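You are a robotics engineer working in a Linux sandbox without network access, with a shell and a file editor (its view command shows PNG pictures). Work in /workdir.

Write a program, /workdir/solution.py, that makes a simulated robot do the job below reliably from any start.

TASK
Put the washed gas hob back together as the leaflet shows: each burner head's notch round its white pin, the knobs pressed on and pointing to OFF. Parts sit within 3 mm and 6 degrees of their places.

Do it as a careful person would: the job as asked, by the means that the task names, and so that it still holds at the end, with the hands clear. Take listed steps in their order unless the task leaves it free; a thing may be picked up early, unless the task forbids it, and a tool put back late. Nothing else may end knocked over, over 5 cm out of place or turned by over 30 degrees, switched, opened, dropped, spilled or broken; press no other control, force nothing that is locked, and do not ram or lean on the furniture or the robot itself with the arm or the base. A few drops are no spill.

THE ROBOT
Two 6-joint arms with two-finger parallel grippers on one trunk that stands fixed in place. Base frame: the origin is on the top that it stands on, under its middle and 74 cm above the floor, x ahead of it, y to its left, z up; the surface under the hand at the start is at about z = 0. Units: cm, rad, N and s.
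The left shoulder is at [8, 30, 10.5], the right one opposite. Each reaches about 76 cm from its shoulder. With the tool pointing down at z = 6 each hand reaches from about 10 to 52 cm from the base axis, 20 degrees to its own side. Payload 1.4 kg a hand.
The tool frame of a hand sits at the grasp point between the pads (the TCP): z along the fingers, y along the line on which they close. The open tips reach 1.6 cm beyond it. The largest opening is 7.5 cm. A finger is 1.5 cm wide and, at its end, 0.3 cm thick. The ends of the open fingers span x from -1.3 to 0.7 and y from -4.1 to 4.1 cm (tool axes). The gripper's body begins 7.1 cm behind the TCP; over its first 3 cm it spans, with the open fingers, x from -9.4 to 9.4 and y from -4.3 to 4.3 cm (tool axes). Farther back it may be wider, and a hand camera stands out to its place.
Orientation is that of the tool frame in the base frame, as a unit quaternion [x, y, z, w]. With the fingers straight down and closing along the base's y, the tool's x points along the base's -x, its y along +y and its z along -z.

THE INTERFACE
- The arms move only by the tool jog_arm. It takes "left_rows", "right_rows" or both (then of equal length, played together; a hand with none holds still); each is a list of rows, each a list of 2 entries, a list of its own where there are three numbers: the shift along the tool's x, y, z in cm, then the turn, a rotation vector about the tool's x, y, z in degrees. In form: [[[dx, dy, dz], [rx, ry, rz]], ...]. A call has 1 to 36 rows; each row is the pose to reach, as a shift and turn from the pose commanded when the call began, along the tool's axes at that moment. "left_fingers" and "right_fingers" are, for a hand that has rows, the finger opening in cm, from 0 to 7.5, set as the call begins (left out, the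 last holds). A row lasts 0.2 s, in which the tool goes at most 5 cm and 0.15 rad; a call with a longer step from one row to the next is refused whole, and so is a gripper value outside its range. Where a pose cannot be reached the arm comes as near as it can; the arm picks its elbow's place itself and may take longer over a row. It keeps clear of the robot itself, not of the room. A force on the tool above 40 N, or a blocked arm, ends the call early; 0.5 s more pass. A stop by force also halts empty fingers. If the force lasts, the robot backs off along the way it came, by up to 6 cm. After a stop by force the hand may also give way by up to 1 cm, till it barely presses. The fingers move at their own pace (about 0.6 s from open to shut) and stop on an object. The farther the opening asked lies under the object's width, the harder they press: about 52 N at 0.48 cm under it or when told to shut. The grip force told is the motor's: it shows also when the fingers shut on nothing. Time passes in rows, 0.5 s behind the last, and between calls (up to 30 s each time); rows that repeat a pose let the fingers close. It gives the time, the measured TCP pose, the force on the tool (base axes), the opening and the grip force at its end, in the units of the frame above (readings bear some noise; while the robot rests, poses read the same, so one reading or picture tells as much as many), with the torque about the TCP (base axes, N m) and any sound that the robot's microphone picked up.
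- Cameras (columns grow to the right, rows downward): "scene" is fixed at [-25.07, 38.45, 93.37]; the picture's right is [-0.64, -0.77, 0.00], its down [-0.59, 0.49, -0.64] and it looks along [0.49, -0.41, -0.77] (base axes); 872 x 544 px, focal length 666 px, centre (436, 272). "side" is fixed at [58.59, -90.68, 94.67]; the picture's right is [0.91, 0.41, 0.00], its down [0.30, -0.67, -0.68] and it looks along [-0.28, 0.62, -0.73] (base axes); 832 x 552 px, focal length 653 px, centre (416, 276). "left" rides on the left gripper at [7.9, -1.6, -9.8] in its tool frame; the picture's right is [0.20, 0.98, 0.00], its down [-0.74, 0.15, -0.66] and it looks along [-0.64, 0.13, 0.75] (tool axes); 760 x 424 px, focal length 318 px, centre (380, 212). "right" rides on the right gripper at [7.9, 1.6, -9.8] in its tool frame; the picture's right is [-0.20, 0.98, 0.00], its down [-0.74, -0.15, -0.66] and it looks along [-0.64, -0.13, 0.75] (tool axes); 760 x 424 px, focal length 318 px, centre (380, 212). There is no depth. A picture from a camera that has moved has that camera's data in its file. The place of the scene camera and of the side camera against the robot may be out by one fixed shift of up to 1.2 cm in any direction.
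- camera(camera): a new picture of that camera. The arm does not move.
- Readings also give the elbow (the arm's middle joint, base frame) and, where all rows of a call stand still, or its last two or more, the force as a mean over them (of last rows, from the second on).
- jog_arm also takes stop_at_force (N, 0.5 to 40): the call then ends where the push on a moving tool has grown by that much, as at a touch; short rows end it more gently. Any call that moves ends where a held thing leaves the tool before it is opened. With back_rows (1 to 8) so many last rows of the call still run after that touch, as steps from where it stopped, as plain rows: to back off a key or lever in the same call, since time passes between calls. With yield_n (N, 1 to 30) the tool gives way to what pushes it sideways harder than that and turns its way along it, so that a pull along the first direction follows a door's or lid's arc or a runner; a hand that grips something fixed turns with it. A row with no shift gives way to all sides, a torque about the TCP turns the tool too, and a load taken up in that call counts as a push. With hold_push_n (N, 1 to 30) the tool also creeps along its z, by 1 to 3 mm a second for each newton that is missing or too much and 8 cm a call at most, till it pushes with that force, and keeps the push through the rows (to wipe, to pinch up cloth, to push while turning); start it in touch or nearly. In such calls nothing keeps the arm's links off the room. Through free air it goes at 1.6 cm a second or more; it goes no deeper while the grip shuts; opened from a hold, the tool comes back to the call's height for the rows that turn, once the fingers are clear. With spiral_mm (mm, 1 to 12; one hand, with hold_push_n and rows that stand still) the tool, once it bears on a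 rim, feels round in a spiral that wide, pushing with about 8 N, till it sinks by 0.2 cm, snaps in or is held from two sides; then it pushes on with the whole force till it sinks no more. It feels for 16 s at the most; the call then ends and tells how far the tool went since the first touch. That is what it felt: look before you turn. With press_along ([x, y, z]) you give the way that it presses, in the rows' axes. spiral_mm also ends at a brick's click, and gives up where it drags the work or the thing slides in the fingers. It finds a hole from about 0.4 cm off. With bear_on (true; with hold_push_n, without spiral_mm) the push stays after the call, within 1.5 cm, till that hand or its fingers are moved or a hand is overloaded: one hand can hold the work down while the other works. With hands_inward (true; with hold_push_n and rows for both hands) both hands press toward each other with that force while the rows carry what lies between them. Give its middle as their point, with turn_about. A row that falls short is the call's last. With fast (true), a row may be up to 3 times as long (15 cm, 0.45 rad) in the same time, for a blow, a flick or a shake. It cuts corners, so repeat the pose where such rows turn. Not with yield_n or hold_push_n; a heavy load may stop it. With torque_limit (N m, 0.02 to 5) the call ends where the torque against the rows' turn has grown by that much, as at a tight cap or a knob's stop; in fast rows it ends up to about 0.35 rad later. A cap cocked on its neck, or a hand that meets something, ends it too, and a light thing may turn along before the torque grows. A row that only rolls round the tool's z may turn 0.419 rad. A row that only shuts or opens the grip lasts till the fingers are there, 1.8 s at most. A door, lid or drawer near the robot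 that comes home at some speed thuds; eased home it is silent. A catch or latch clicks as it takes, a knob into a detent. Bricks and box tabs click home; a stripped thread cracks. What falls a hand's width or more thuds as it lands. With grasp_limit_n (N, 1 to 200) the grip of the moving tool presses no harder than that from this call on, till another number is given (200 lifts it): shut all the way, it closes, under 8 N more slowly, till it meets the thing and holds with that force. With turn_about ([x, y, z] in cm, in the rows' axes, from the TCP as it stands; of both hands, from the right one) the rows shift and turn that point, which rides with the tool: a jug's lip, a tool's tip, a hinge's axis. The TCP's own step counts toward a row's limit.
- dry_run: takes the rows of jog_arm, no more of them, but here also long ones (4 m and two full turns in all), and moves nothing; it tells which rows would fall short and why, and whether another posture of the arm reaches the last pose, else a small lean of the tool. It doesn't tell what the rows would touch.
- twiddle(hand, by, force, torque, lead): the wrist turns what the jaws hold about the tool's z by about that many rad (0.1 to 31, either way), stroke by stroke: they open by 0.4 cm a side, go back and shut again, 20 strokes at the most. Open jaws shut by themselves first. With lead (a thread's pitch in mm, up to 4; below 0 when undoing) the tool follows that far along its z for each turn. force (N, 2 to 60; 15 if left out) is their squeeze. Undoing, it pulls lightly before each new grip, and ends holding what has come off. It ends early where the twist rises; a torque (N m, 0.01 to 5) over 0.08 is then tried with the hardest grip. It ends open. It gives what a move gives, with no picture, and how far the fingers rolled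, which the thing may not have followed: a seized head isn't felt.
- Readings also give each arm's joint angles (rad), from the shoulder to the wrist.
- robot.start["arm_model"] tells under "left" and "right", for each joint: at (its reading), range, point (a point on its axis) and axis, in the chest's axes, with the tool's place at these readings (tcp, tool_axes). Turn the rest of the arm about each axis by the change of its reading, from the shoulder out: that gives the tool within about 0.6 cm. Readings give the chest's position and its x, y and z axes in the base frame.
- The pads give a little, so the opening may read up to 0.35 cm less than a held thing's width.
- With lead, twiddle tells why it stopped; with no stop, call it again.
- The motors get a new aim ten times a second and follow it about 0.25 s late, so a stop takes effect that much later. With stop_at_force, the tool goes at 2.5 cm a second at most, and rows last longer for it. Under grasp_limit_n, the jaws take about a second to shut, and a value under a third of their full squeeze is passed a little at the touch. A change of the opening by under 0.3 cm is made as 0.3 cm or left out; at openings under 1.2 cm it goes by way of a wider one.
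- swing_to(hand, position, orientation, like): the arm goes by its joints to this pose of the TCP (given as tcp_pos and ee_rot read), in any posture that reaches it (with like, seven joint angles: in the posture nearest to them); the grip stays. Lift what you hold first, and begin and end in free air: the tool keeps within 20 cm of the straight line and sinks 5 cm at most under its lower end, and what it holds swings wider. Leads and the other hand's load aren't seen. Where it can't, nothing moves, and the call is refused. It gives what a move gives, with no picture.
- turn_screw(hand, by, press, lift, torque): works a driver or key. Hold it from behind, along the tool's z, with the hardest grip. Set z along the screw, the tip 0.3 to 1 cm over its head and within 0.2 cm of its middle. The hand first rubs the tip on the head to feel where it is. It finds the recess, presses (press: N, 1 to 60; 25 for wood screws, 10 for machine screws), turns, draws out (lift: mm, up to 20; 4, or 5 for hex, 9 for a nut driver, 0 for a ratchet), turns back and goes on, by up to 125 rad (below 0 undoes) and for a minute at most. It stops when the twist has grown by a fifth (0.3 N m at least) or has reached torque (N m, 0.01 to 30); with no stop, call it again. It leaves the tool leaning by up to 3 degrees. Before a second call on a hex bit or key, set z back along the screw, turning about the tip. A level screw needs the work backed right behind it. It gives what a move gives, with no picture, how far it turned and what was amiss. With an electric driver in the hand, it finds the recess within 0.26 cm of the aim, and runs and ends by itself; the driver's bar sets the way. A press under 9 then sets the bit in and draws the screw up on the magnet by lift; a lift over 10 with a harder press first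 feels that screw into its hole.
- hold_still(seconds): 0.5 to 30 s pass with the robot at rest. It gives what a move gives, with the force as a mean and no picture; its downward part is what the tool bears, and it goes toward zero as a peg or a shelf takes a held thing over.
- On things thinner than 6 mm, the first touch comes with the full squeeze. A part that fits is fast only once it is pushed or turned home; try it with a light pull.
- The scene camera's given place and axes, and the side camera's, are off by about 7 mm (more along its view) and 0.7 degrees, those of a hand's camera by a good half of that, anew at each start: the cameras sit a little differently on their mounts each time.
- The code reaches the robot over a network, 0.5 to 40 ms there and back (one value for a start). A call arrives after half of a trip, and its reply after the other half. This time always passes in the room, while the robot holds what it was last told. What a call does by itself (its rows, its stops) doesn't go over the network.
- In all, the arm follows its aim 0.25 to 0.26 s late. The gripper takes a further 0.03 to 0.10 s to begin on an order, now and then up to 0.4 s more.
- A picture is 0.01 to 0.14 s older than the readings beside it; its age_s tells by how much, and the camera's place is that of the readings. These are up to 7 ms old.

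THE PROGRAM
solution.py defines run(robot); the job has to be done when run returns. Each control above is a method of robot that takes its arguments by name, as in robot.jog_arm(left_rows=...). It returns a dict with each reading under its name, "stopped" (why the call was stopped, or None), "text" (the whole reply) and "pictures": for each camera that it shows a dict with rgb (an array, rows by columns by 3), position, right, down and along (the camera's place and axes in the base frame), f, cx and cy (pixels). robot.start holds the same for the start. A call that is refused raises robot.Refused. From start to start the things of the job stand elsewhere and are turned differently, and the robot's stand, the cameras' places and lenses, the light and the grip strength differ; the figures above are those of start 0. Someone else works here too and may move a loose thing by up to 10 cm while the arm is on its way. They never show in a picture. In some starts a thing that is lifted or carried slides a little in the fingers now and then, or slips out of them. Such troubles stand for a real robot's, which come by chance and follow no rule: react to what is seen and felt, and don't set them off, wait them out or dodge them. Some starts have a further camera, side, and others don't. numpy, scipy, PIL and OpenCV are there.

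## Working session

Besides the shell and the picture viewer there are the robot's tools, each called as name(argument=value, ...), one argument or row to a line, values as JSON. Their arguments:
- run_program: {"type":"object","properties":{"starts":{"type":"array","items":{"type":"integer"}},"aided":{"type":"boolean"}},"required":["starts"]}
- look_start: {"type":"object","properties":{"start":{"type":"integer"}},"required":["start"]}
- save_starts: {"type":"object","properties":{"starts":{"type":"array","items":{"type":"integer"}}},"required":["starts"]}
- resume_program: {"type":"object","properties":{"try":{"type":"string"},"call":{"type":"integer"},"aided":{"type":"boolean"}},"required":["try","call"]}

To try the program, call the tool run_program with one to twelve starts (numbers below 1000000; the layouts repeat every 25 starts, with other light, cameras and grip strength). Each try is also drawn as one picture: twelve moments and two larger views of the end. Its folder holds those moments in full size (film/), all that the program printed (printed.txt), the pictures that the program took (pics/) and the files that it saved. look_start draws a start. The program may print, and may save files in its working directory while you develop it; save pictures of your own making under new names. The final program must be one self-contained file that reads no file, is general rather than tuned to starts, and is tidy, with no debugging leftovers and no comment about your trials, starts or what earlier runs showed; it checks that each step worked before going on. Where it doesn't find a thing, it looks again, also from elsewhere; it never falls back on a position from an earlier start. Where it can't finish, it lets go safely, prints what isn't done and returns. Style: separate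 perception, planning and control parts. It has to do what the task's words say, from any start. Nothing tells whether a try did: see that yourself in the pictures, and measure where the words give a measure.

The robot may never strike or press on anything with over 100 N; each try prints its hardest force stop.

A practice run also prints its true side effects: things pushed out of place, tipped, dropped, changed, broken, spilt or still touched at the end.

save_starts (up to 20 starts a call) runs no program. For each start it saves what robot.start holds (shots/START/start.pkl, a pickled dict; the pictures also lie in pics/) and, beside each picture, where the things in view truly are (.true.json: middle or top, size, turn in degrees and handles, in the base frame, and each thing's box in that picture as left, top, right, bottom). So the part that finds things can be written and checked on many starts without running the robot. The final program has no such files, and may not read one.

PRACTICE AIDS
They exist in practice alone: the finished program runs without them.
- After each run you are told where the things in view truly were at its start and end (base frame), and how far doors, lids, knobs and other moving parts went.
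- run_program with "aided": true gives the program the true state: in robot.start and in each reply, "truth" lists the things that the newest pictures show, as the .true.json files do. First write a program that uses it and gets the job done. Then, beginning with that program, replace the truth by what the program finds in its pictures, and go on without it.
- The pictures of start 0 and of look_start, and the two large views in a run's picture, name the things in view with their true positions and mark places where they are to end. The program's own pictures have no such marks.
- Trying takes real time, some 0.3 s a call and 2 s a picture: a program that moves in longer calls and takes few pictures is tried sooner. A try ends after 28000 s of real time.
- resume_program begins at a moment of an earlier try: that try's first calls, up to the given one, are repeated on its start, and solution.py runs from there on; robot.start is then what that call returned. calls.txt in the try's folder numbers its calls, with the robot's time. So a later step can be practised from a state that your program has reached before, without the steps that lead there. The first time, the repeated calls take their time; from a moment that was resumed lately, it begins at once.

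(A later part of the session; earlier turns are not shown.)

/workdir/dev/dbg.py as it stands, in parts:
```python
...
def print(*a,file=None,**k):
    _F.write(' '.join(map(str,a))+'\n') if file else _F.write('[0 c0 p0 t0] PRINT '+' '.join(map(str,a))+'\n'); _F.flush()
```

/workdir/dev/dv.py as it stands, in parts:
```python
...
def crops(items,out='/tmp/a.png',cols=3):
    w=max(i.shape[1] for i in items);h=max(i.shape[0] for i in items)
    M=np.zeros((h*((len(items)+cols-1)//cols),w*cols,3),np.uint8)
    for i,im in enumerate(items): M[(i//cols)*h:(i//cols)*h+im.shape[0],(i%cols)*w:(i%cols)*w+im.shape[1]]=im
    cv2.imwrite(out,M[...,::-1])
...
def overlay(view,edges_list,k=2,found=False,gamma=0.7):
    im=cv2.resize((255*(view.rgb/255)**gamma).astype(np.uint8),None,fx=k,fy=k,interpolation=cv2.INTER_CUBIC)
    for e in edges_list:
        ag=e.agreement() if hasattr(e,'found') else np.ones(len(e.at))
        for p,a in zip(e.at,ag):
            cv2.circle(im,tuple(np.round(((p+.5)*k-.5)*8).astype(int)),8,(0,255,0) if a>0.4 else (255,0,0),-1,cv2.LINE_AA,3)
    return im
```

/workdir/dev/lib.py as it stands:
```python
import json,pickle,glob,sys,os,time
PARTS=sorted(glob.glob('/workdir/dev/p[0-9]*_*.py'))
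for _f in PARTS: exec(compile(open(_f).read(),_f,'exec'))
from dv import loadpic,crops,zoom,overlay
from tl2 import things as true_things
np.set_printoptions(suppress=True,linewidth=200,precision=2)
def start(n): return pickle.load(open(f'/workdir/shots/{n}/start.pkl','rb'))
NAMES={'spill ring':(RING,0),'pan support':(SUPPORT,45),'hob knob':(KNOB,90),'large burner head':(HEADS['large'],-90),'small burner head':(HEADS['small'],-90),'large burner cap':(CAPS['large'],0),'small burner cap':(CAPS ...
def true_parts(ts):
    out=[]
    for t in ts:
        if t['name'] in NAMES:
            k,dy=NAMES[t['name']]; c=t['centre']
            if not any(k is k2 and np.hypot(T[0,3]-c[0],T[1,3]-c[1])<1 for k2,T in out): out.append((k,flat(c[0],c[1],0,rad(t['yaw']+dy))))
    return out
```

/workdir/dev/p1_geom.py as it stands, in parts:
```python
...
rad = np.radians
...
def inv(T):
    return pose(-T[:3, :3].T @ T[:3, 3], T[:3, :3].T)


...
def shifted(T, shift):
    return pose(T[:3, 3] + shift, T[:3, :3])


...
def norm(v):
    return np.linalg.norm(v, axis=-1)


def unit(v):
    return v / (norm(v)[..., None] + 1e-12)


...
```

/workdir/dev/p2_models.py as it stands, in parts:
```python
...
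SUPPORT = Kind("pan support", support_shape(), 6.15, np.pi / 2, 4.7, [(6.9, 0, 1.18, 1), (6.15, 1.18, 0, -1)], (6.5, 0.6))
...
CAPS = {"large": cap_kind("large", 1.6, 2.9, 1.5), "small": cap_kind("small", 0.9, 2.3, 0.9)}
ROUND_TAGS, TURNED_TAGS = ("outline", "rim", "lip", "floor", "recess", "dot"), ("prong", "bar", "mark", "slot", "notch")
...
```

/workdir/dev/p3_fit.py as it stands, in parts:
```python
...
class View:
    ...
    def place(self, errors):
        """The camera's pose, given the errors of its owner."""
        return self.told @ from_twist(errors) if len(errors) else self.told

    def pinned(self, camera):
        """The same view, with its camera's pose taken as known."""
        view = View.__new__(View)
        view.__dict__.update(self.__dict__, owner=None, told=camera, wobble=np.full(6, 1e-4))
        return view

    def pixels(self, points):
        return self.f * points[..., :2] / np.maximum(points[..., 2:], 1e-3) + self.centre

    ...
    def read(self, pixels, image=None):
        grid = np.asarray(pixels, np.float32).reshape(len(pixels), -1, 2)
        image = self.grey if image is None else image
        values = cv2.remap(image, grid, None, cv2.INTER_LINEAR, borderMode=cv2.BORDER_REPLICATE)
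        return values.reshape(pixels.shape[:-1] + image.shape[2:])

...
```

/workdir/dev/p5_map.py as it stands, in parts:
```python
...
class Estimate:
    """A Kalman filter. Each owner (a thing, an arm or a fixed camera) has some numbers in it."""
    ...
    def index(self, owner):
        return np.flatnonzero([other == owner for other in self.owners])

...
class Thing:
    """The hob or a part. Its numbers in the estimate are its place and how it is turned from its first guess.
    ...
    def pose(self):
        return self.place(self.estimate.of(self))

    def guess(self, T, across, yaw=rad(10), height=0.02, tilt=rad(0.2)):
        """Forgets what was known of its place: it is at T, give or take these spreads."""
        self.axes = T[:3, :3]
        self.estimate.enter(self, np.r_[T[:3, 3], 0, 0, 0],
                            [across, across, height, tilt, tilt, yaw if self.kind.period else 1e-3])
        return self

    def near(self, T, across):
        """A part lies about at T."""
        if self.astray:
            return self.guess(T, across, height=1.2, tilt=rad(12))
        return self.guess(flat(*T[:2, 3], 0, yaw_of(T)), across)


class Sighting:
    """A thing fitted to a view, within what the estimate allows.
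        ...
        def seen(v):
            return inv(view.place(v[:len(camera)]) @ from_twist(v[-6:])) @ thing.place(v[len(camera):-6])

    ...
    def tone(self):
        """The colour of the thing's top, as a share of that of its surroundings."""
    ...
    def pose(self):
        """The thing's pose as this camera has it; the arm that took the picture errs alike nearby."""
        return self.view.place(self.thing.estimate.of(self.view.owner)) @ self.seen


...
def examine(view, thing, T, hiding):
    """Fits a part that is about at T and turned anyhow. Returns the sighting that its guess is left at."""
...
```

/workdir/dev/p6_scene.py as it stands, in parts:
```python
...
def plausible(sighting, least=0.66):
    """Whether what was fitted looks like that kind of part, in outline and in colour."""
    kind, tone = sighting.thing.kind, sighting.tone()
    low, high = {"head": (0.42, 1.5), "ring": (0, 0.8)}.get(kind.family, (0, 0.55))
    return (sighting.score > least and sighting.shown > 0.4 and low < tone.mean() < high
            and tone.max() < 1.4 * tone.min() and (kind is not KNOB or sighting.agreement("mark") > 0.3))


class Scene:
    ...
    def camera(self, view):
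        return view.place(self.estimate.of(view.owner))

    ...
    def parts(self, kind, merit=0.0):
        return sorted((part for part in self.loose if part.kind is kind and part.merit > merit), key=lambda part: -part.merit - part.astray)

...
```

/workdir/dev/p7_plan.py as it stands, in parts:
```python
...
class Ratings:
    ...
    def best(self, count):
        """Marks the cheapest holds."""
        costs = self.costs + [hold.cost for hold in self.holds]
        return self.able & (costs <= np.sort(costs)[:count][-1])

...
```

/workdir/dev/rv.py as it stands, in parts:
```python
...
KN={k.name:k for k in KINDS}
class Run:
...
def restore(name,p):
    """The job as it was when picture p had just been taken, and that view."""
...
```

View /tmp/a.png

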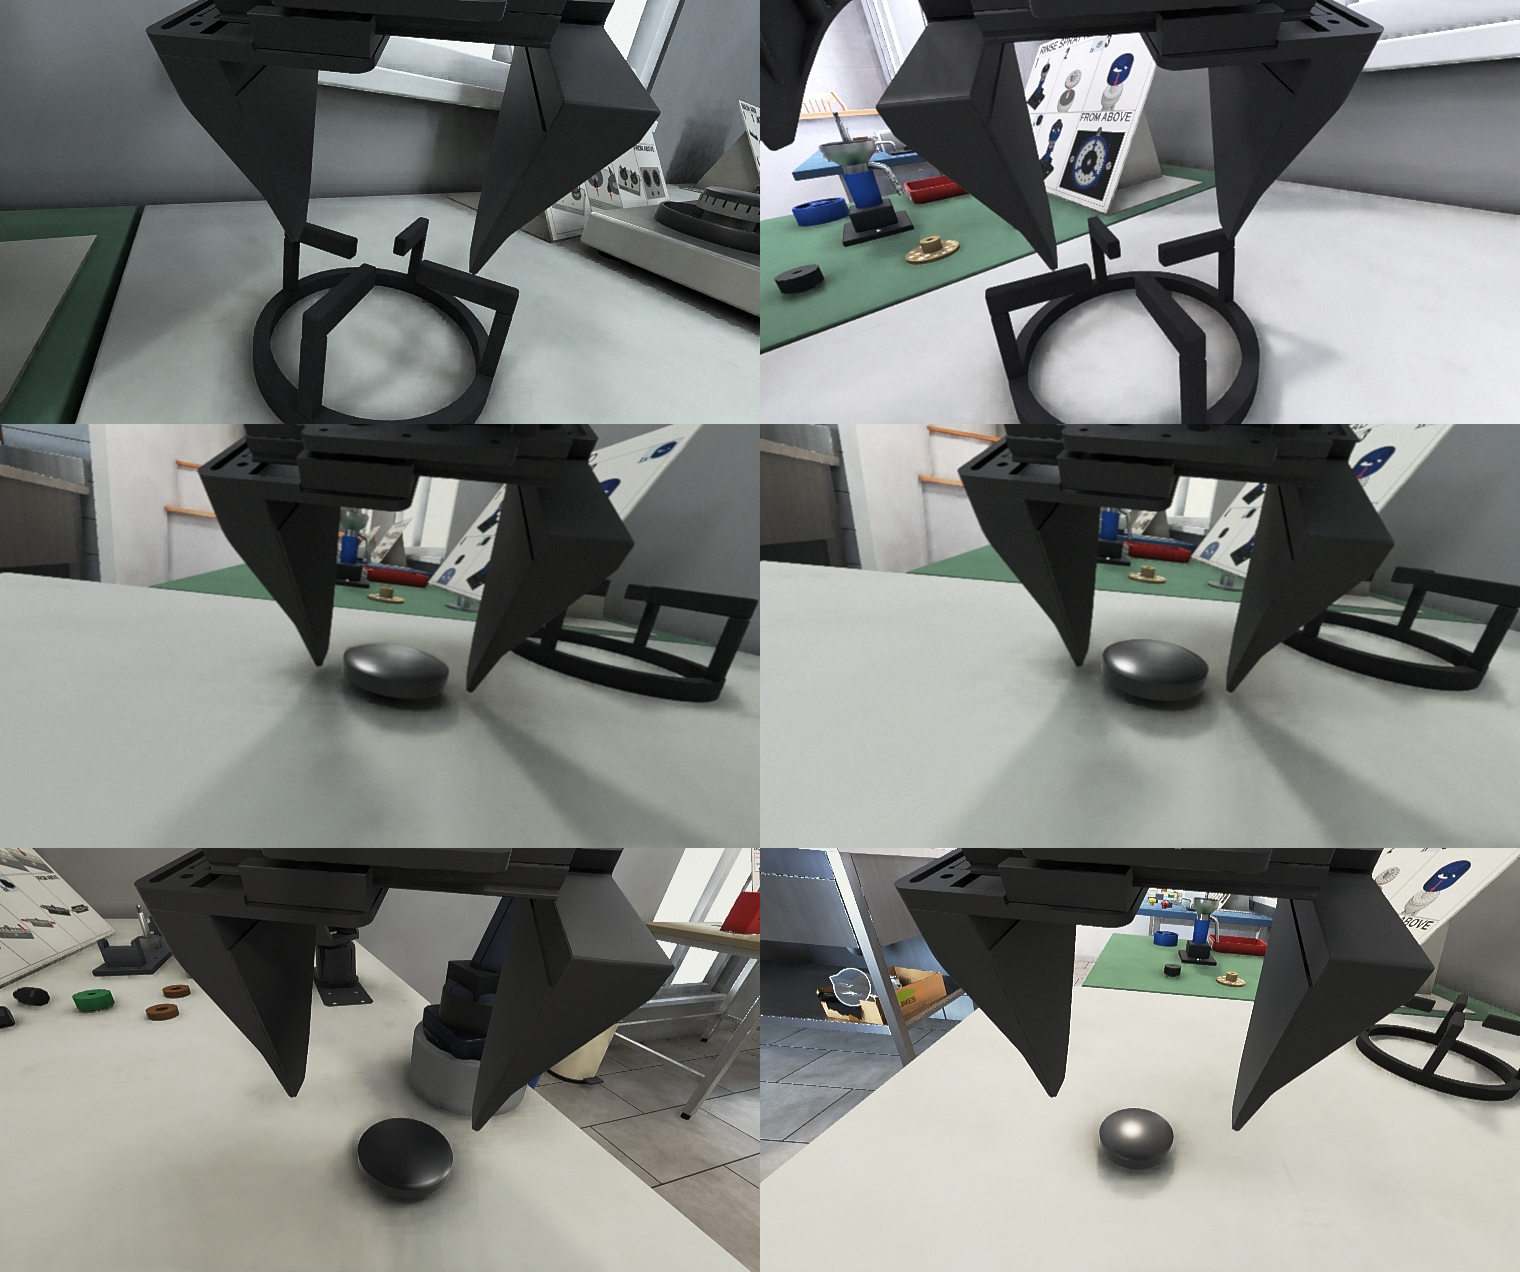

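```bash
cd /workdir/dev; cat > s13.py <<'E'
from rv import *
import resource
cases=[('019_start14',73,SUPPORT),('019_start14',82,SUPPORT),('019_start23',75,SUPPORT),('019_start17',61,CAPS['small']),('019_start17',65,CAPS['small']),('019_start18',46,CAPS['large']),('019_start18',56,CAPS['small'])]
ims=[]
for n,p,kind in cases:
    j,v=restore(n,p); sc=j.scene
    cam=sc.camera(v); part=min(sc.parts(kind),key=lambda q:norm(q.pose[:3,3]-cam[:3,3]))
    hiding,before=sc.hiding(v,part),part.pose
    print(n,p,'examined',part.examined,'at',before[:3,3])
    ss=[]
    if part.examined:
        s=Sighting(v,part,hiding=hiding); print('  first',round(s.score,2),round(s.shown,2),round(s.surprise,1),s.pose[:3,3]); ss.append(s)
    s=Sighting(v,part.near(before,1.0),hiding=hiding,tags=ROUND_TAGS); print('  round',round(s.score,2),round(s.shown,2),round(s.surprise,1),s.pose[:3,3]); s0=s
    s=examine(v,part,s.pose,hiding); print('  exam',round(s.score,2),round(s.shown,2),round(s.surprise,1),s.pose[:3,3],'tone',s.tone(),plausible(s,.6))
    c=v.pixels(s.seen[None,:3,3])[0].astype(int)
    for q in (s0,s):
        im=overlay(v,q.fit.edges,2,gamma=.7); w=300 if kind is SUPPORT else 150
        x0=np.clip(2*c[0]-w,0,im.shape[1]-2*w); y0=np.clip(2*c[1]-w,0,im.shape[0]-2*w); ims.append(cv2.resize(im[y0:y0+2*w,x0:x0+2*w][::-1,::-1],(400,400)))
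crops(ims,cols=4)
E
python3 s13.py
```

```text
019_start14 73 examined False at [41.2  23.53  0.  ]
  round 0.41 0.73 1.5 [39.68 24.04 -0.06]
  exam 0.36 0.83 0.8 [39.62 24.05 -0.07] tone [0.18 0.18 0.19] False
019_start14 82 examined False at [ 26.1  -73.31   0.  ]
  round 0.56 0.82 0.8 [ 26.13 -73.98   0.05]
  exam 0.46 0.88 1.9 [ 26.07 -73.8    0.15] tone [0.16 0.16 0.17] False
019_start23 75 examined False at [29.85 20.07  0.  ]
  round 0.56 0.78 0.6 [29.42 20.37  0.04]
  exam 0.49 0.87 1.2 [29.4  20.33  0.03] tone [0.15 0.15 0.15] False
019_start17 61 examined True at [22.32 83.58  0.02]
  first 0.48 1.0 1.6 [22.47 83.45 -0.05]
  round 0.49 1.0 0.6 [22.46 83.41 -0.03]
  exam 0.49 1.0 0.5 [22.46 83.41 -0.03] tone [0.28 0.28 0.28] False
019_start17 65 examined True at [22.24 83.62  0.02]
  first 0.5 1.0 4.2 [22.46 83.69  0.43]
  round 0.59 1.0 4.5 [22.43 83.66  0.47]
  exam 0.62 1.0 4.9 [22.4  83.62  0.5 ] tone [0.66 0.64 0.66] False
019_start18 46 examined False at [8.15 7.33 0.  ]
  round 0.57 1.0 1.5 [6.97 6.96 0.12]
  exam 0.57 1.0 1.0 [6.96 6.95 0.11] tone [0.21 0.22 0.24] False
019_start18 56 examined False at [12.81 70.83  0.  ]
  round 0.52 1.0 1.6 [12.31 72.44  0.07]
  exam 0.52 1.0 0.5 [12.3  72.46  0.05] tone [0.41 0.41 0.42] False
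```

View /tmp/a.png

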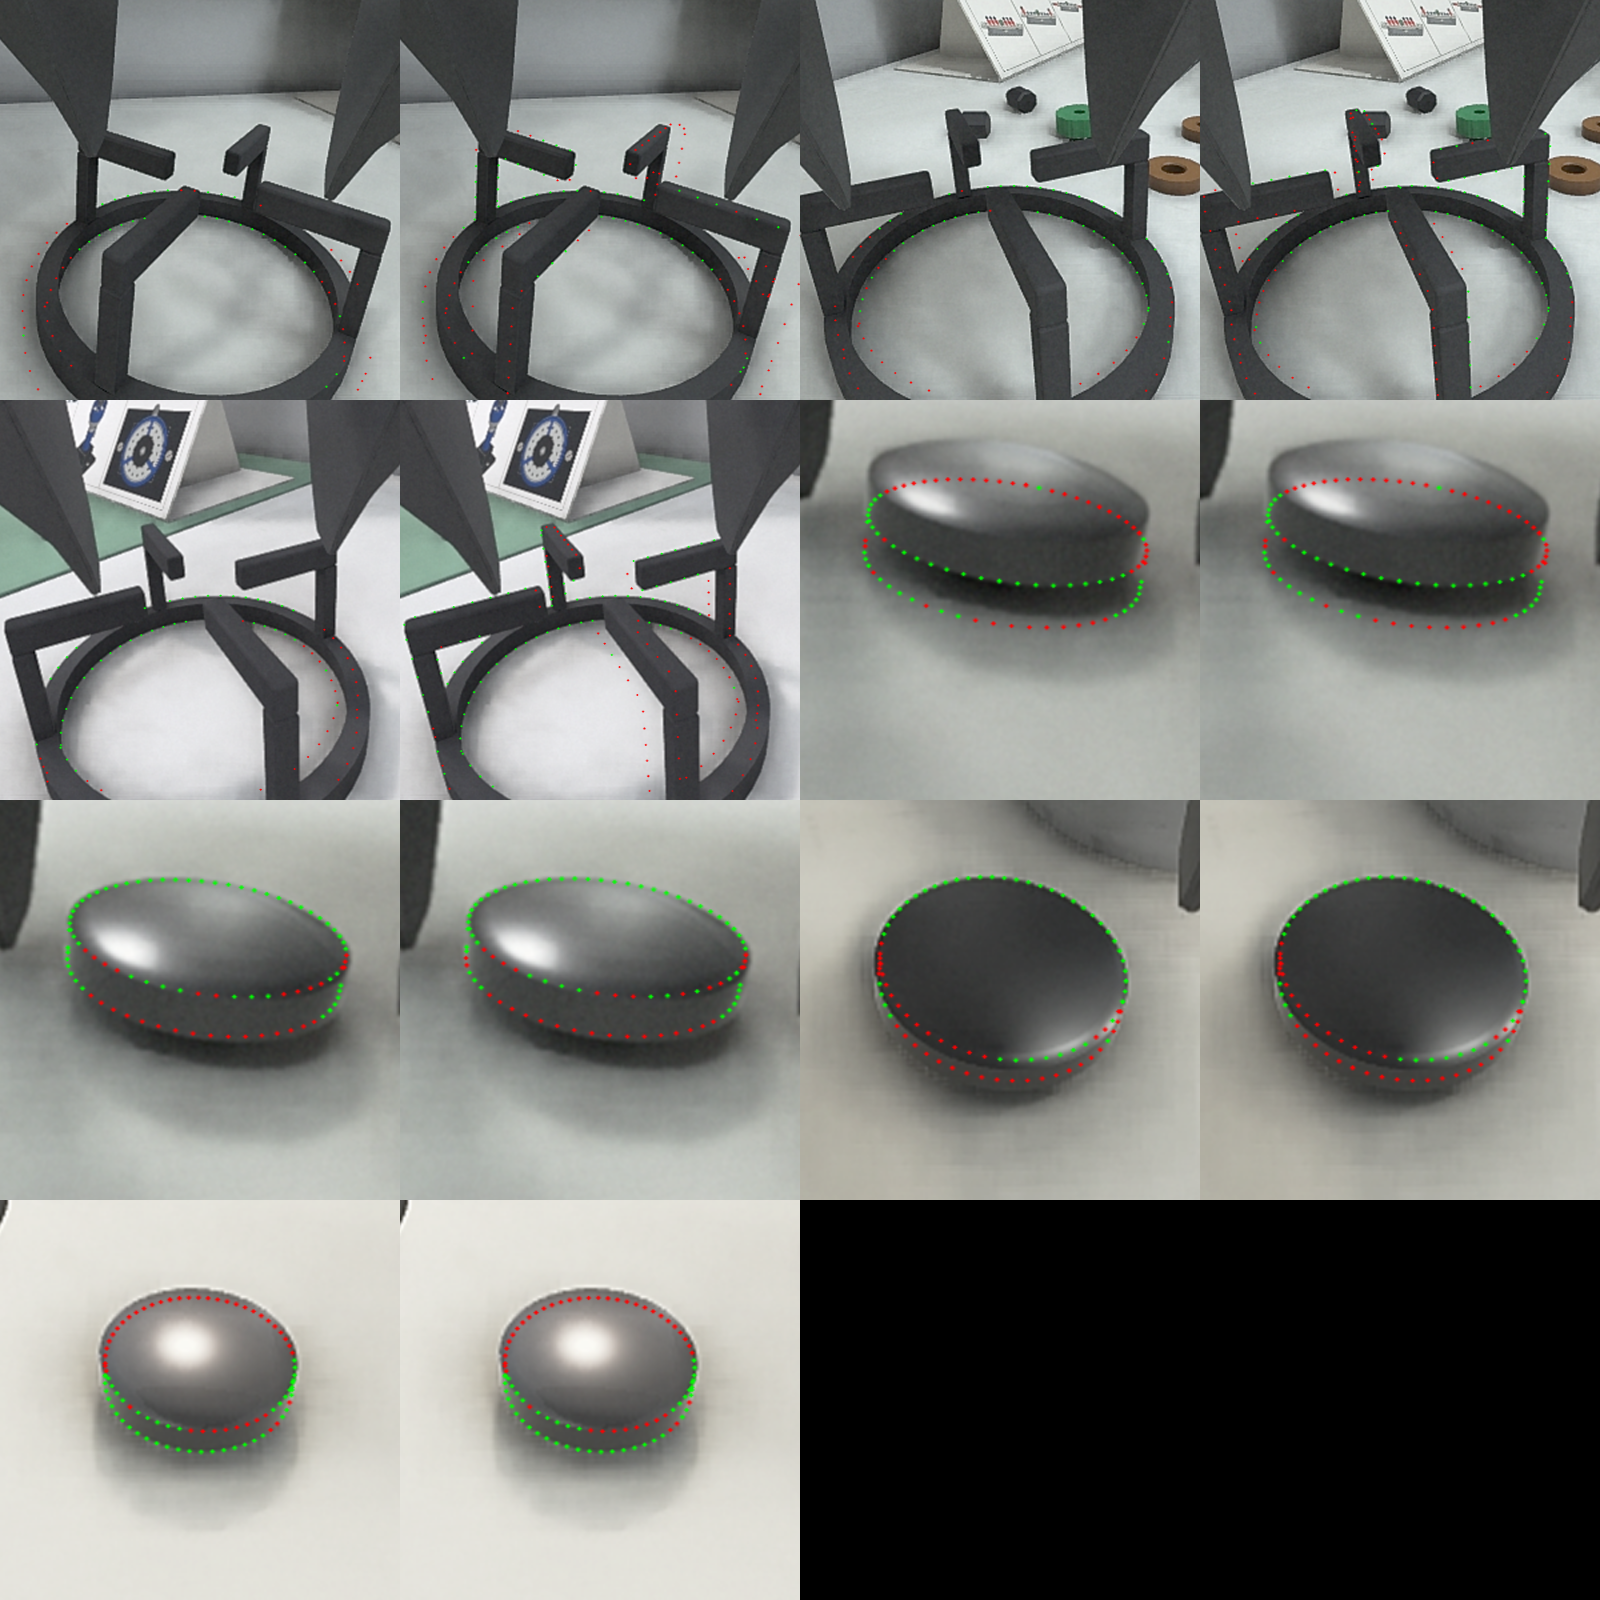

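```bash
cd /workdir/dev; cat p4_kin.py | sed -n 1,110p; cat tl2.py
```

```text
# ======================================================================================
# The arms' kinematics
# ======================================================================================

DOWN = np.diag([-1.0, 1.0, -1.0])


def turns(axis, angles):
    """Rotation matrices about a coordinate axis, one for each angle."""
    angles = np.asarray(angles, float)
    i, j = (axis + 1) % 3, (axis + 2) % 3
    R = np.zeros(angles.shape + (3, 3))
    R[..., axis, axis] = 1
    R[..., i, i] = R[..., j, j] = np.cos(angles)
    R[..., j, i] = np.sin(angles)
    R[..., i, j] = -R[..., j, i]
    return R


def poses(positions, rotations):
    T = np.zeros(np.broadcast_shapes(positions.shape[:-1], rotations.shape[:-2]) + (4, 4))
    T[..., :3, :3], T[..., :3, 3], T[..., 3, 3] = rotations, positions, 1
    return T


def tool_axes(heading, lean):
    """The fingers point down and lean towards `heading`; the camera is on the other side."""
    return turns(2, heading) @ turns(1, -np.asarray(lean)) @ DOWN


def carried(T, spheres):
    """Where spheres (x, y, z, radius) in the tool's frame are, for each tool pose."""
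    return T[..., None, :3, 3] + spheres[:, :3] @ np.swapaxes(T[..., :3, :3], -1, -2)


def link_spheres(links):
    """Places and radii of spheres at the middle and the end of each link."""
    return (np.stack([a + s * (b - a) for a, b, _ in links for s in (0.5, 1)], -2),
            np.repeat([radius for *_, radius in links], 2))


class Arm:
    """Joints, in this order: azimuth, shoulder, elbow, wrist pitch, wrist yaw, roll. All methods take arrays."""

    SHOULDER, UPPER, FORE, WRIST, HAND = (2.0, 0, 10.5), (0, 0, 26.4), (24.5, 0, 6.0), (7.4, 0, 0), (4.4, 0, 16.63)
    TOOL = np.array([[0.0, 0, 1], [0, 1, 0], [-1, 0, 0]])
    HAND_RODS = [((-2, 0, -12), (9, 0, -12.5), 3.6), ((-4, -4, -8.5), (-4, 4, -8.5), 4.5),
                 ((-2.5, 4, -5), (0, 3.9, 0), 2.2), ((-2.5, -4, -5), (0, -3.9, 0), 2.2)]
    STIFFNESS = np.array([8000, 8000, 8000, 1000, 1000, 1000])  # N cm per rad
    READINGS = [0, 1, 3, 4, 5, 6]
    ZERO = np.array([0, 0, np.pi / 2, 0, np.pi / 2, 0])

    # The robot doesn't let these spheres on the right hand into these rods. The left arm is the mirror image.
    FINGER_GUARDS = np.array([(0.1, 0, 1, 1.3), (-1.5, -0.9, -2.3, 3), (-7.3, 0.7, -6.8, 3.1), (-0.2, 1.3, -5.3, 2)])
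    SIDE_GUARDS = np.array([(-4.7, 5.9, -10.4, 0.2), (-8.9, 3.4, -5.5, 0.9), (-7.3, 1.5, -9.6, 3.2)])
    PALM_GUARDS = np.array([(10.5, 0, -10.3, -0.2), (8.5, 1.8, -11.3, 2.1), (-5, 1, -12, 5)])
    TURRET_RODS = [Rod((1.4, -2, 10.5), (3.2, 0.2, 9.4), 3.3), Rod((2.6, 0.3, 10.7), (1, 0.3, 12.5), 3.6)]
    UPPER_ROD = Rod((0.7, -0.8, 3.2), (-4.1, 0.3, 23), 3.6)
    FOOT_ROD, COLUMN_ROD = Rod((0, -7.2, 3.6), (0, 7.2, 3.6), 4), Rod((0, 0, 0), (0, 0, 9.6), 5.7)
    MAST_RODS = [Rod((1.5, 0, 1.9), (-1.1, 0, 7.4), 3.9), Rod((1.4, 0, 4.6), (-8.1, 0, 33.4), 1.6)]

    def __init__(self, start, side):
        model = start["arm_model"][side]
        self.base = np.r_[np.add(model["point"][0], start["chest position"])[:2].round(1), 0]
        self.offsets, self.ideal = np.zeros(6), self
        mirror = np.sign(model["axis"][0][2])
        self.signs = np.array([mirror, 1, 1, 1, -mirror, mirror])
        ends = (np.array(model["range"])[self.READINGS].T - self.ZERO) * self.signs
        self.low, self.high = ends.min(0), ends.max(0)

    def erring(self, errors):
        """The arm as it truly is, given the errors of its six joints and of its place."""
        arm = copy.copy(self)
        arm.offsets, arm.base = errors[:6], self.base + errors[6:]
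        return arm

    def joints(self, reading):
        return (np.array(reading)[self.READINGS] - self.ZERO) * self.signs

    def reading(self, q):
        return np.insert(q * self.signs + self.ZERO, 2, 0.0)

    def chain(self, q):
        """The tool's pose, the joints' places from shoulder to wrist, and the axes of the wrist's link."""
        q = np.asarray(q, float) + self.offsets
        R = turns(2, q[..., 0])
        places = [self.base + R @ self.SHOULDER]
        for i, link in ((1, self.UPPER), (2, self.FORE), (3, self.WRIST)):
            R = R @ turns(1, q[..., i])
            places.append(places[-1] + R @ link)
        axes = R @ turns(2, q[..., 4]) @ turns(0, q[..., 5]) @ self.TOOL
        return poses(places[-1] + axes @ self.HAND, axes), places, R

    def tool(self, q):
        return self.chain(q)[0]

    def effort(self, q, point, lift):
        """How far beyond q the joints must be sent for a point in the tool's frame to bear an upright force."""
        heights = (self.tool(q[..., None, :] + 1e-4 * np.eye(7, 6)) @ (*point, 1))[..., 2]
        return np.asarray(lift)[..., None] * (heights[..., :6] - heights[..., 6:]) / 1e-4 / self.STIFFNESS

    def bend(self, out, up):
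        """Shoulder and elbow that put the forearm's end so far from the shoulder, and the stretch then left."""
        upper, fore, span = self.UPPER[2], np.hypot(self.FORE[0], self.FORE[2]), np.hypot(out, up)
        bend = np.arccos(np.clip((span ** 2 - upper ** 2 - fore ** 2) / (2 * upper * fore), -1, 1))
        shoulder = np.arctan2(out, up) - np.arctan2(fore * np.sin(bend), upper + fore * np.cos(bend))
        return shoulder, bend - np.arctan2(self.FORE[0], self.FORE[2]), upper + fore - span

    def solve(self, T):
        """The joints for tool poses, and by how many cm the arm could still stretch (below 0: out of reach)."""
import json,glob,pickle,numpy as np
def things(s):
    out={}
    for f in sorted(glob.glob(f'/workdir/shots/{s}/pics/*.true.json')):
        for t in json.load(open(f))['things']:
            out[(t['name'],tuple(t['centre']))]=t
    return list(out.values())
if __name__=='__main__':
    for s in range(25):
        d=pickle.load(open(f'/workdir/shots/{s}/start.pkl','rb'))
        print('==',s,list(d['pictures']),d['left_tcp_pos'],d['right_tcp_pos'],d['chest position'],{c:(p['rgb'].shape[:2],p['f']) for c,p in d['pictures'].items()}, d['pictures']['scene']['position'])
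        for t in sorted(things(s),key=lambda t:t['name']):
            print('   ',t['name'],t['centre'],t['size'],t['yaw'],t['tilt'],{k:v for k,v in t.items() if k not in('name','centre','size','yaw','tilt','foot_top_z','box')} or '')
```

```bash
cd /workdir/dev; cat > s14.py <<'E'
from rv import *
import re
out=[]
for n in sys.argv[1:]:
    L=open(f'/workdir/runs/{n}/trace.txt').read().split('\n'); r=Run(n)
    for l in L:
        m=re.match(r'\[\d+ c\d+ p(\d+) t\d+\] +(watch (.*) sc|MISHAP in watch the (.*) isn)',l)
        if not m: continue
        p=int(m[1]); kind=KN[m[3] or m[4]]
        j,v=restore(n,p); sc=j.scene; cam=sc.camera(v); tip=cam@inv(v.mount)
        part=min(sc.parts(kind),key=lambda q:norm(q.pose[:2,3]-tip[:2,3]))
        if part.examined or part.astray: continue
        hiding,before=sc.hiding(v,part),part.pose
        # spread of the predicted height
        idx=sc.estimate.index(v.owner); e=sc.estimate.mean[idx]; pt=inv(cam)@before[:,3]
        J=np.array([(v.place(e+h)@pt-cam@pt)[:3] for h in 1e-5*np.eye(9)])/1e-5
        sd=np.sqrt(np.diag(J.T@sc.estimate.covariance[np.ix_(idx,idx)]@J))
        pv=v.pinned(cam); best=None
        for dz in (0,.5,-.5,1,-1):
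            t=Thing(Estimate(),kind,True); ray=unit(before[:3,3]-cam[:3,3])
            s=Sighting(pv,t.guess(shifted(before,ray*dz/ray[2]),1.5,height=.4,tilt=rad(1.5)),hiding=hiding,tags=ROUND_TAGS)
            t.near=lambda T,a,t=t: t.guess(T,a,height=.6,tilt=rad(1.5))
            s=examine(pv,t,s.pose,hiding)
            if best is None or s.score>best[0]: best=(s.score,s.pose)
            if best[0]>.8: break
        T=best[1]; tr=[q for k,q in true_parts(j.truth) if k is kind]
        d=min(((T-q)[:3,3] for q in tr),key=norm) if tr else T[:3,3]
        print(n[4:],p,v.owner[0],kind.name[:14].ljust(14),'%.2f'%best[0],'at',before[:2,3].round(0),'err',d,'sd',sd,'tilt',np.degrees(T[:2,2]).round(1),'q',v.q.round(1),'MISS' if m[4] else '')
E
(python3 s14.py 019_start14 019_start15 019_start17 > /tmp/o1 & python3 s14.py 019_start18 019_start21 019_start23 > /tmp/o2; wait); cat /tmp/o1 /tmp/o2
```

```text
start14 18 r spill ring     0.79 at [37.  4.] err [-0.83  0.59  0.1 ] sd [0.69 0.72 0.08] tilt [ 0.6 -0.7] q [ 0.8  0.3  0.1  0.7  0.1 -0.2] 
start14 27 r spill ring     0.80 at [ 51. -58.] err [-0.77 -0.03  0.03] sd [0.81 0.73 0.05] tilt [0.8 0.5] q [-0.7  0.6 -0.5  0.9  0.3 -0.6] 
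start14 36 r large burner h 0.85 at [  7. -15.] err [-0.87  0.43  0.34] sd [0.67 0.61 0.04] tilt [ 1.  -0.4] q [ 1.4 -0.5  0.7  1.1 -0.   0.4] 
start14 44 r small burner h 0.88 at [ 16. -30.] err [-0.86  0.28  0.16] sd [0.68 0.61 0.03] tilt [0.7 0.7] q [-0.2 -0.3  0.7  1.4  0.   0.2] 
start14 54 r large burner c 0.70 at [  7. -45.] err [-0.73  0.1   0.32] sd [0.7  0.58 0.02] tilt [0.6 0.7] q [-1.5 -0.3  0.6  1.2  0.   0.2] 
start14 62 r small burner c 0.86 at [15. -5.] err [-0.68  0.43  0.16] sd [0.6  0.58 0.02] tilt [ 0.6 -0.6] q [ 1.2 -0.   0.4  1.  -0.   0.2] 
start14 73 l pan support    0.87 at [41. 24.] err [-0.82  0.24 -0.62] sd [0.55 0.57 0.1 ] tilt [ 1.3 -0.7] q [-0.1 -0.   0.4  0.7 -0.3  0.6] MISS
start14 82 r pan support    0.85 at [ 26. -73.] err [-0.93 -0.2   0.36] sd [0.67 0.51 0.03] tilt [0.5 0.9] q [-1.2  0.4 -0.1  0.8  0.3 -0.4] MISS
start14 93 r knob           0.89 at [ 17. -20.] err [-0.66  0.21  0.07] sd [0.54 0.48 0.02] tilt [ 0.7 -0.4] q [ 0.5 -0.3  0.7  1.2  0.   0.6] 
start14 99 r knob           0.92 at [14.  3.] err [-0.62  0.18  0.23] sd [0.5  0.48 0.02] tilt [ 1.  -0.5] q [ 1.3  0.1  0.3  0.8  0.  -0.1] 
start14 108 r knob           0.94 at [ 18. -61.] err [-0.87 -0.18  0.23] sd [0.61 0.47 0.02] tilt [1.1 0.4] q [-1.2 -0.1  0.4  0.8 -0.1  0.2] 
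start15 15 l spill ring     0.74 at [56.  7.] err [-0.16  0.55 -0.3 ] sd [0.59 0.61 0.09] tilt [ 0.5 -0.5] q [-0.5  0.6 -0.4  0.8  0.  -0.1] 
start15 24 r spill ring     0.82 at [ 38. -51.] err [-0.17  0.36  0.03] sd [0.66 0.56 0.07] tilt [0.5 0.6] q [-0.5 -0.   0.4  0.6 -0.1  0.1] 
start15 32 r large burner h 0.95 at [35. 16.] err [-0.22  0.64  0.27] sd [0.58 0.53 0.07] tilt [ 0.5 -0.8] q [ 1.   0.6 -0.4  0.8 -0.  -0. ] 
start15 41 r small burner h 0.85 at [ 22. -52.] err [-0.32  0.33  0.16] sd [0.62 0.51 0.04] tilt [0.7 0.4] q [-0.9 -0.1  0.5  0.8 -0.1  0.1] 
start15 49 r large burner c 0.78 at [  8. -60.] err [-0.4   0.26  0.26] sd [0.63 0.49 0.02] tilt [-0.3 -3.4] q [-1.5  0.2  0.2  1.  -0.  -0.1] 
start15 58 r small burner c 0.88 at [15.  1.] err [-0.25  0.67  0.22] sd [0.52 0.49 0.02] tilt [ 0.6 -0.6] q [ 1.3  0.2  0.2  1.  -0.  -0.1] 
start15 66 r pan support    0.82 at [ 37. -69.] err [-0.36  0.41 -0.02] sd [0.63 0.5  0.03] tilt [0.5 0.6] q [-0.9  0.4 -0.1  0.7 -0.1  0.1] 
start15 74 l pan support    0.86 at [51. 30.] err [-0.9   0.78 -0.42] sd [0.52 0.52 0.05] tilt [ 1.2 -1. ] q [-0.1  0.3  0.1  0.7  0.2 -0.3] 
start15 82 l knob           0.87 at [ 16. -16.] err [-0.5   0.18  0.51] sd [0.51 0.47 0.03] tilt [0.4 0.5] q [-1.3  0.3  0.1  0.7 -0.   0. ] 
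start15 91 r knob           0.87 at [ 22. -34.] err [-0.4   0.56  0.14] sd [0.53 0.46 0.03] tilt [0.3 0.7] q [-0.3 -0.4  0.7  1.1 -0.1  0.4] 
start17 17 l spill ring     0.77 at [39. 67.] err [-0.33  0.31  0.37] sd [0.6  0.57 0.11] tilt [ 1.1 -0.1] q [ 0.9  0.4 -0.1  0.8 -0.1  0.2] 
start17 27 l spill ring     0.83 at [28. 12.] err [-0.9  -0.63  0.03] sd [0.61 0.54 0.04] tilt [1.2 0.7] q [-0.7 -0.1  0.5  0.9 -0.   0. ] 
start17 35 l large burner h 0.83 at [18. 64.] err [-0.77  0.46  0.46] sd [0.54 0.51 0.03] tilt [ 1. -1.] q [ 1.2  0.2  0.2  0.9 -0.1  0.2] 
start17 43 l small burner h 0.77 at [9. 6.] err [-1.17 -0.36  0.46] sd [0.59 0.49 0.04] tilt [1.8 0.1] q [-1.2 -0.3  0.6  1.  -0.3  0.8] 
start17 51 l large burner c 0.87 at [29. -5.] err [-1.17 -0.48 -0.  ] sd [0.61 0.5  0.03] tilt [1. 1.] q [-0.9  0.2  0.2  0.7 -0.3  0.5] 
start17 59 l small burner c 0.76 at [23. 83.] err [-0.75  0.73  0.61] sd [0.51 0.48 0.04] tilt [ 1.1 -1.8] q [ 1.2  0.7 -0.5  0.9  0.1 -0.1] 
start17 63 l small burner c 0.76 at [22. 84.] err [-0.91  0.73  0.52] sd [0.49 0.47 0.03] tilt [ 1.  -1.7] q [ 1.2  0.7 -0.6  0.9  0.1 -0.1] 
start17 78 l pan support    0.91 at [56.  3.] err [-1.22 -0.19 -0.49] sd [0.56 0.51 0.03] tilt [0.8 0.3] q [-0.5  0.8 -0.9  1.1  0.1 -0.1] 
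start17 84 r pan support    0.86 at [41. -9.] err [-0.96  0.23 -0.28] sd [0.57 0.47 0.08] tilt [0.6 0.3] q [ 0.6  0.1  0.3  0.6 -0.1  0.2] 
start17 94 l pan support    0.86 at [14. 60.] err [-1.07  0.61  0.4 ] sd [0.46 0.43 0.03] tilt [ 1.3 -0.4] q [ 1.2 -0.3  0.7  0.7  0.1 -0.1] 
start18 11 l spill ring     0.81 at [43. 68.] err [-0.92  0.46  0.41] sd [0.66 0.64 0.12] tilt [ 0.1 -0.9] q [ 0.8  0.6 -0.3  0.8 -0.1  0.1] 
start18 21 l spill ring     0.85 at [36. 12.] err [-1.21 -0.36 -0.12] sd [0.61 0.6  0.04] tilt [0.9 0.6] q [-0.5  0.   0.3  0.8 -0.1  0.2] 
start18 30 l large burner h 0.93 at [21. 60.] err [-1.42  0.55  0.47] sd [0.59 0.56 0.03] tilt [ 0.9 -0.8] q [ 1.1  0.1  0.2  1.  -0.1  0.5] 
start18 38 l small burner h 0.82 at [20. 23.] err [-1.39 -0.11  0.12] sd [0.57 0.55 0.04] tilt [0.8 0.1] q [-0.3 -0.3  0.6  1.2 -0.  -0.3] 
start18 46 l large burner c 0.76 at [8. 7.] err [-1.62 -0.18  0.41] sd [0.57 0.53 0.03] tilt [1.7 0.7] q [-1.3 -0.4  0.7  1.  -0.3  0.8] MISS
start18 47 l large burner c 0.78 at [7. 7.] err [-1.61 -0.16  0.42] sd [0.57 0.53 0.03] tilt [1.6 0.8] q [-1.4 -0.4  0.7  1.  -0.2  0.7] 
start18 56 l small burner c 0.86 at [13. 71.] err [-1.57  0.62  0.76] sd [0.57 0.52 0.02] tilt [ 1.2 -1.6] q [ 1.4  0.3  0.1  0.8 -0.   0. ] MISS
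start18 61 l small burner c 0.79 at [12. 72.] err [-1.53  0.53  0.8 ] sd [0.56 0.51 0.03] tilt [ 1.2 -1.3] q [ 1.4  0.7 -0.3  1.   0.  -0.3] 
start18 71 r pan support    0.88 at [ 53. -10.] err [-1.06  0.25 -0.46] sd [0.52 0.53 0.09] tilt [ 0.4 -0.2] q [ 0.3  0.5 -0.2  0.8  0.2 -0.3] 
start21 14 r spill ring     0.83 at [30.  6.] err [-0.37  0.42  0.12] sd [0.7  0.62 0.08] tilt [-0.2 -0.8] q [ 1.   0.3  0.1  0.7 -0.2  0.3] 
start21 23 r spill ring     0.89 at [ 39. -48.] err [0.15 0.12 0.01] sd [0.77 0.61 0.03] tilt [-0.1  0.4] q [-0.5  0.2  0.2  0.8  0.  -0.1] 
start21 31 r large burner h 0.86 at [ 12. -17.] err [-0.13  0.33  0.14] sd [0.67 0.57 0.09] tilt [ 0.6 -0.2] q [ 1.1 -0.5  0.7  1.1 -0.1  0.5] 
start21 39 r small burner h 0.88 at [ 12. -59.] err [0.18 0.17 0.26] sd [0.76 0.55 0.02] tilt [0.3 0.8] q [-1.4  0.1  0.3  1.  -0.   0.1] 
start21 48 r large burner c 0.78 at [ 22. -48.] err [0.14 0.23 0.03] sd [0.7  0.55 0.02] tilt [0.  0.5] q [-0.9 -0.1  0.5  1.  -0.   0.2] 
start21 56 r small burner c 0.86 at [26. 17.] err [-0.15  0.46  0.07] sd [0.57 0.54 0.03] tilt [ 0.5 -1. ] q [ 1.1  0.4 -0.1  0.7  0.1 -0.1] 
start21 67 l pan support    0.83 at [42. 26.] err [-0.42  0.46 -0.35] sd [0.56 0.52 0.08] tilt [ 0.7 -1.2] q [-0.2  0.1  0.3  0.9  0.2 -0.5] 
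start21 76 r pan support    0.80 at [ 43. -67.] err [-0.17 -0.12  0.08] sd [0.66 0.49 0.03] tilt [0.4 0.7] q [-0.7  0.6 -0.5  0.9 -0.3  0.7] 
start21 85 r knob           0.92 at [44.  1.] err [-0.31  0.18 -0.16] sd [0.5  0.48 0.02] tilt [ 0.3 -0.3] q [ 0.8  0.4 -0.1  0.7 -0.2  0.4] 
start21 90 l knob           0.93 at [17.  0.] err [-0.44  0.08  0.26] sd [0.5  0.46 0.04] tilt [ 0.6 -0.4] q [-1.1  0.2  0.2  1.1 -0.2 -1.5] 
start21 99 r knob           0.92 at [ 13. -39.] err [-0.19  0.12  0.12] sd [0.56 0.44 0.04] tilt [0.7 0.4] q [-0.9 -0.8  0.9  1.2 -0.2  0.6] 
start21 105 r knob           0.91 at [ 20. -57.] err [-0.26  0.02  0.12] sd [0.59 0.44 0.02] tilt [0.7 0.2] q [-0.8  0.1  0.4  1.1 -0.4 -1.4] 
start23 13 r spill ring     0.78 at [39. -0.] err [ 0.14 -0.22  0.09] sd [0.64 0.67 0.11] tilt [ 0.  -0.3] q [ 0.8  0.3  0.1  0.7 -0.2  0.4] 
start23 22 r spill ring     0.85 at [ 34. -55.] err [-0.78 -0.73  0.06] sd [0.6  0.64 0.03] tilt [0.7 0.9] q [-0.7  0.1  0.3  0.9  0.  -0. ] 
start23 31 r large burner h 0.83 at [10. -8.] err [-0.53  0.18  0.35] sd [0.59 0.58 0.04] tilt [ 0.8 -0.6] q [ 1.3 -0.2  0.5  1.1 -0.   0.3] 
start23 40 r small burner h 0.88 at [ 12. -41.] err [-0.8  -0.22  0.14] sd [0.56 0.57 0.04] tilt [1.1 0.6] q [-0.8 -0.2  0.6  1.3 -0.1 -0.4] 
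start23 48 r large burner c 0.78 at [  1. -46.] err [-0.91 -0.05  0.38] sd [0.55 0.55 0.04] tilt [1.8 0.5] q [-1.8 -0.6  0.8  1.1 -0.2  0.6] 
start23 58 r small burner c 0.85 at [ 12. -16.] err [-0.51 -0.08  0.03] sd [0.55 0.55 0.03] tilt [ 0.5 -0.5] q [ 1.1 -0.4  0.7  1.2 -0.   0.3] 
start23 66 r pan support    0.87 at [ 31. -74.] err [-0.89 -0.38  0.32] sd [0.56 0.57 0.03] tilt [0.7 1. ] q [-1.1  0.5 -0.2  0.8  0.2 -0.4] 
start23 75 r pan support    0.86 at [30. 20.] err [-0.65  0.08  0.34] sd [0.59 0.55 0.03] tilt [ 0.8 -1.1] q [ 1.1  0.7 -0.5  0.9 -0.   0. ] MISS
start23 76 r pan support    0.85 at [29. 20.] err [-0.61  0.07  0.44] sd [0.59 0.55 0.03] tilt [ 0.8 -1.1] q [ 1.1  0.7 -0.5  0.9 -0.   0. ] MISS
start23 77 r pan support    0.85 at [29. 20.] err [-0.55  0.03  0.39] sd [0.59 0.55 0.03] tilt [ 0.9 -1.1] q [ 1.1  0.7 -0.5  0.9 -0.   0. ] MISS
start23 78 r pan support    0.86 at [29. 20.] err [-0.49  0.03  0.41] sd [0.58 0.55 0.03] tilt [ 0.8 -1.1] q [ 1.1  0.7 -0.5  0.9 -0.   0. ] 
start23 88 r knob           0.91 at [24. -1.] err [-0.74  0.02 -0.02] sd [0.54 0.53 0.02] tilt [ 1.  -0.4] q [ 0.9 -0.   0.4  0.7  0.2 -0.4] 
start23 97 r knob           0.91 at [  9. -55.] err [-1.07 -0.28  0.26] sd [0.51 0.5  0.02] tilt [1.5 0.5] q [-1.4 -0.2  0.6  0.9 -0.1  0.3] 
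```

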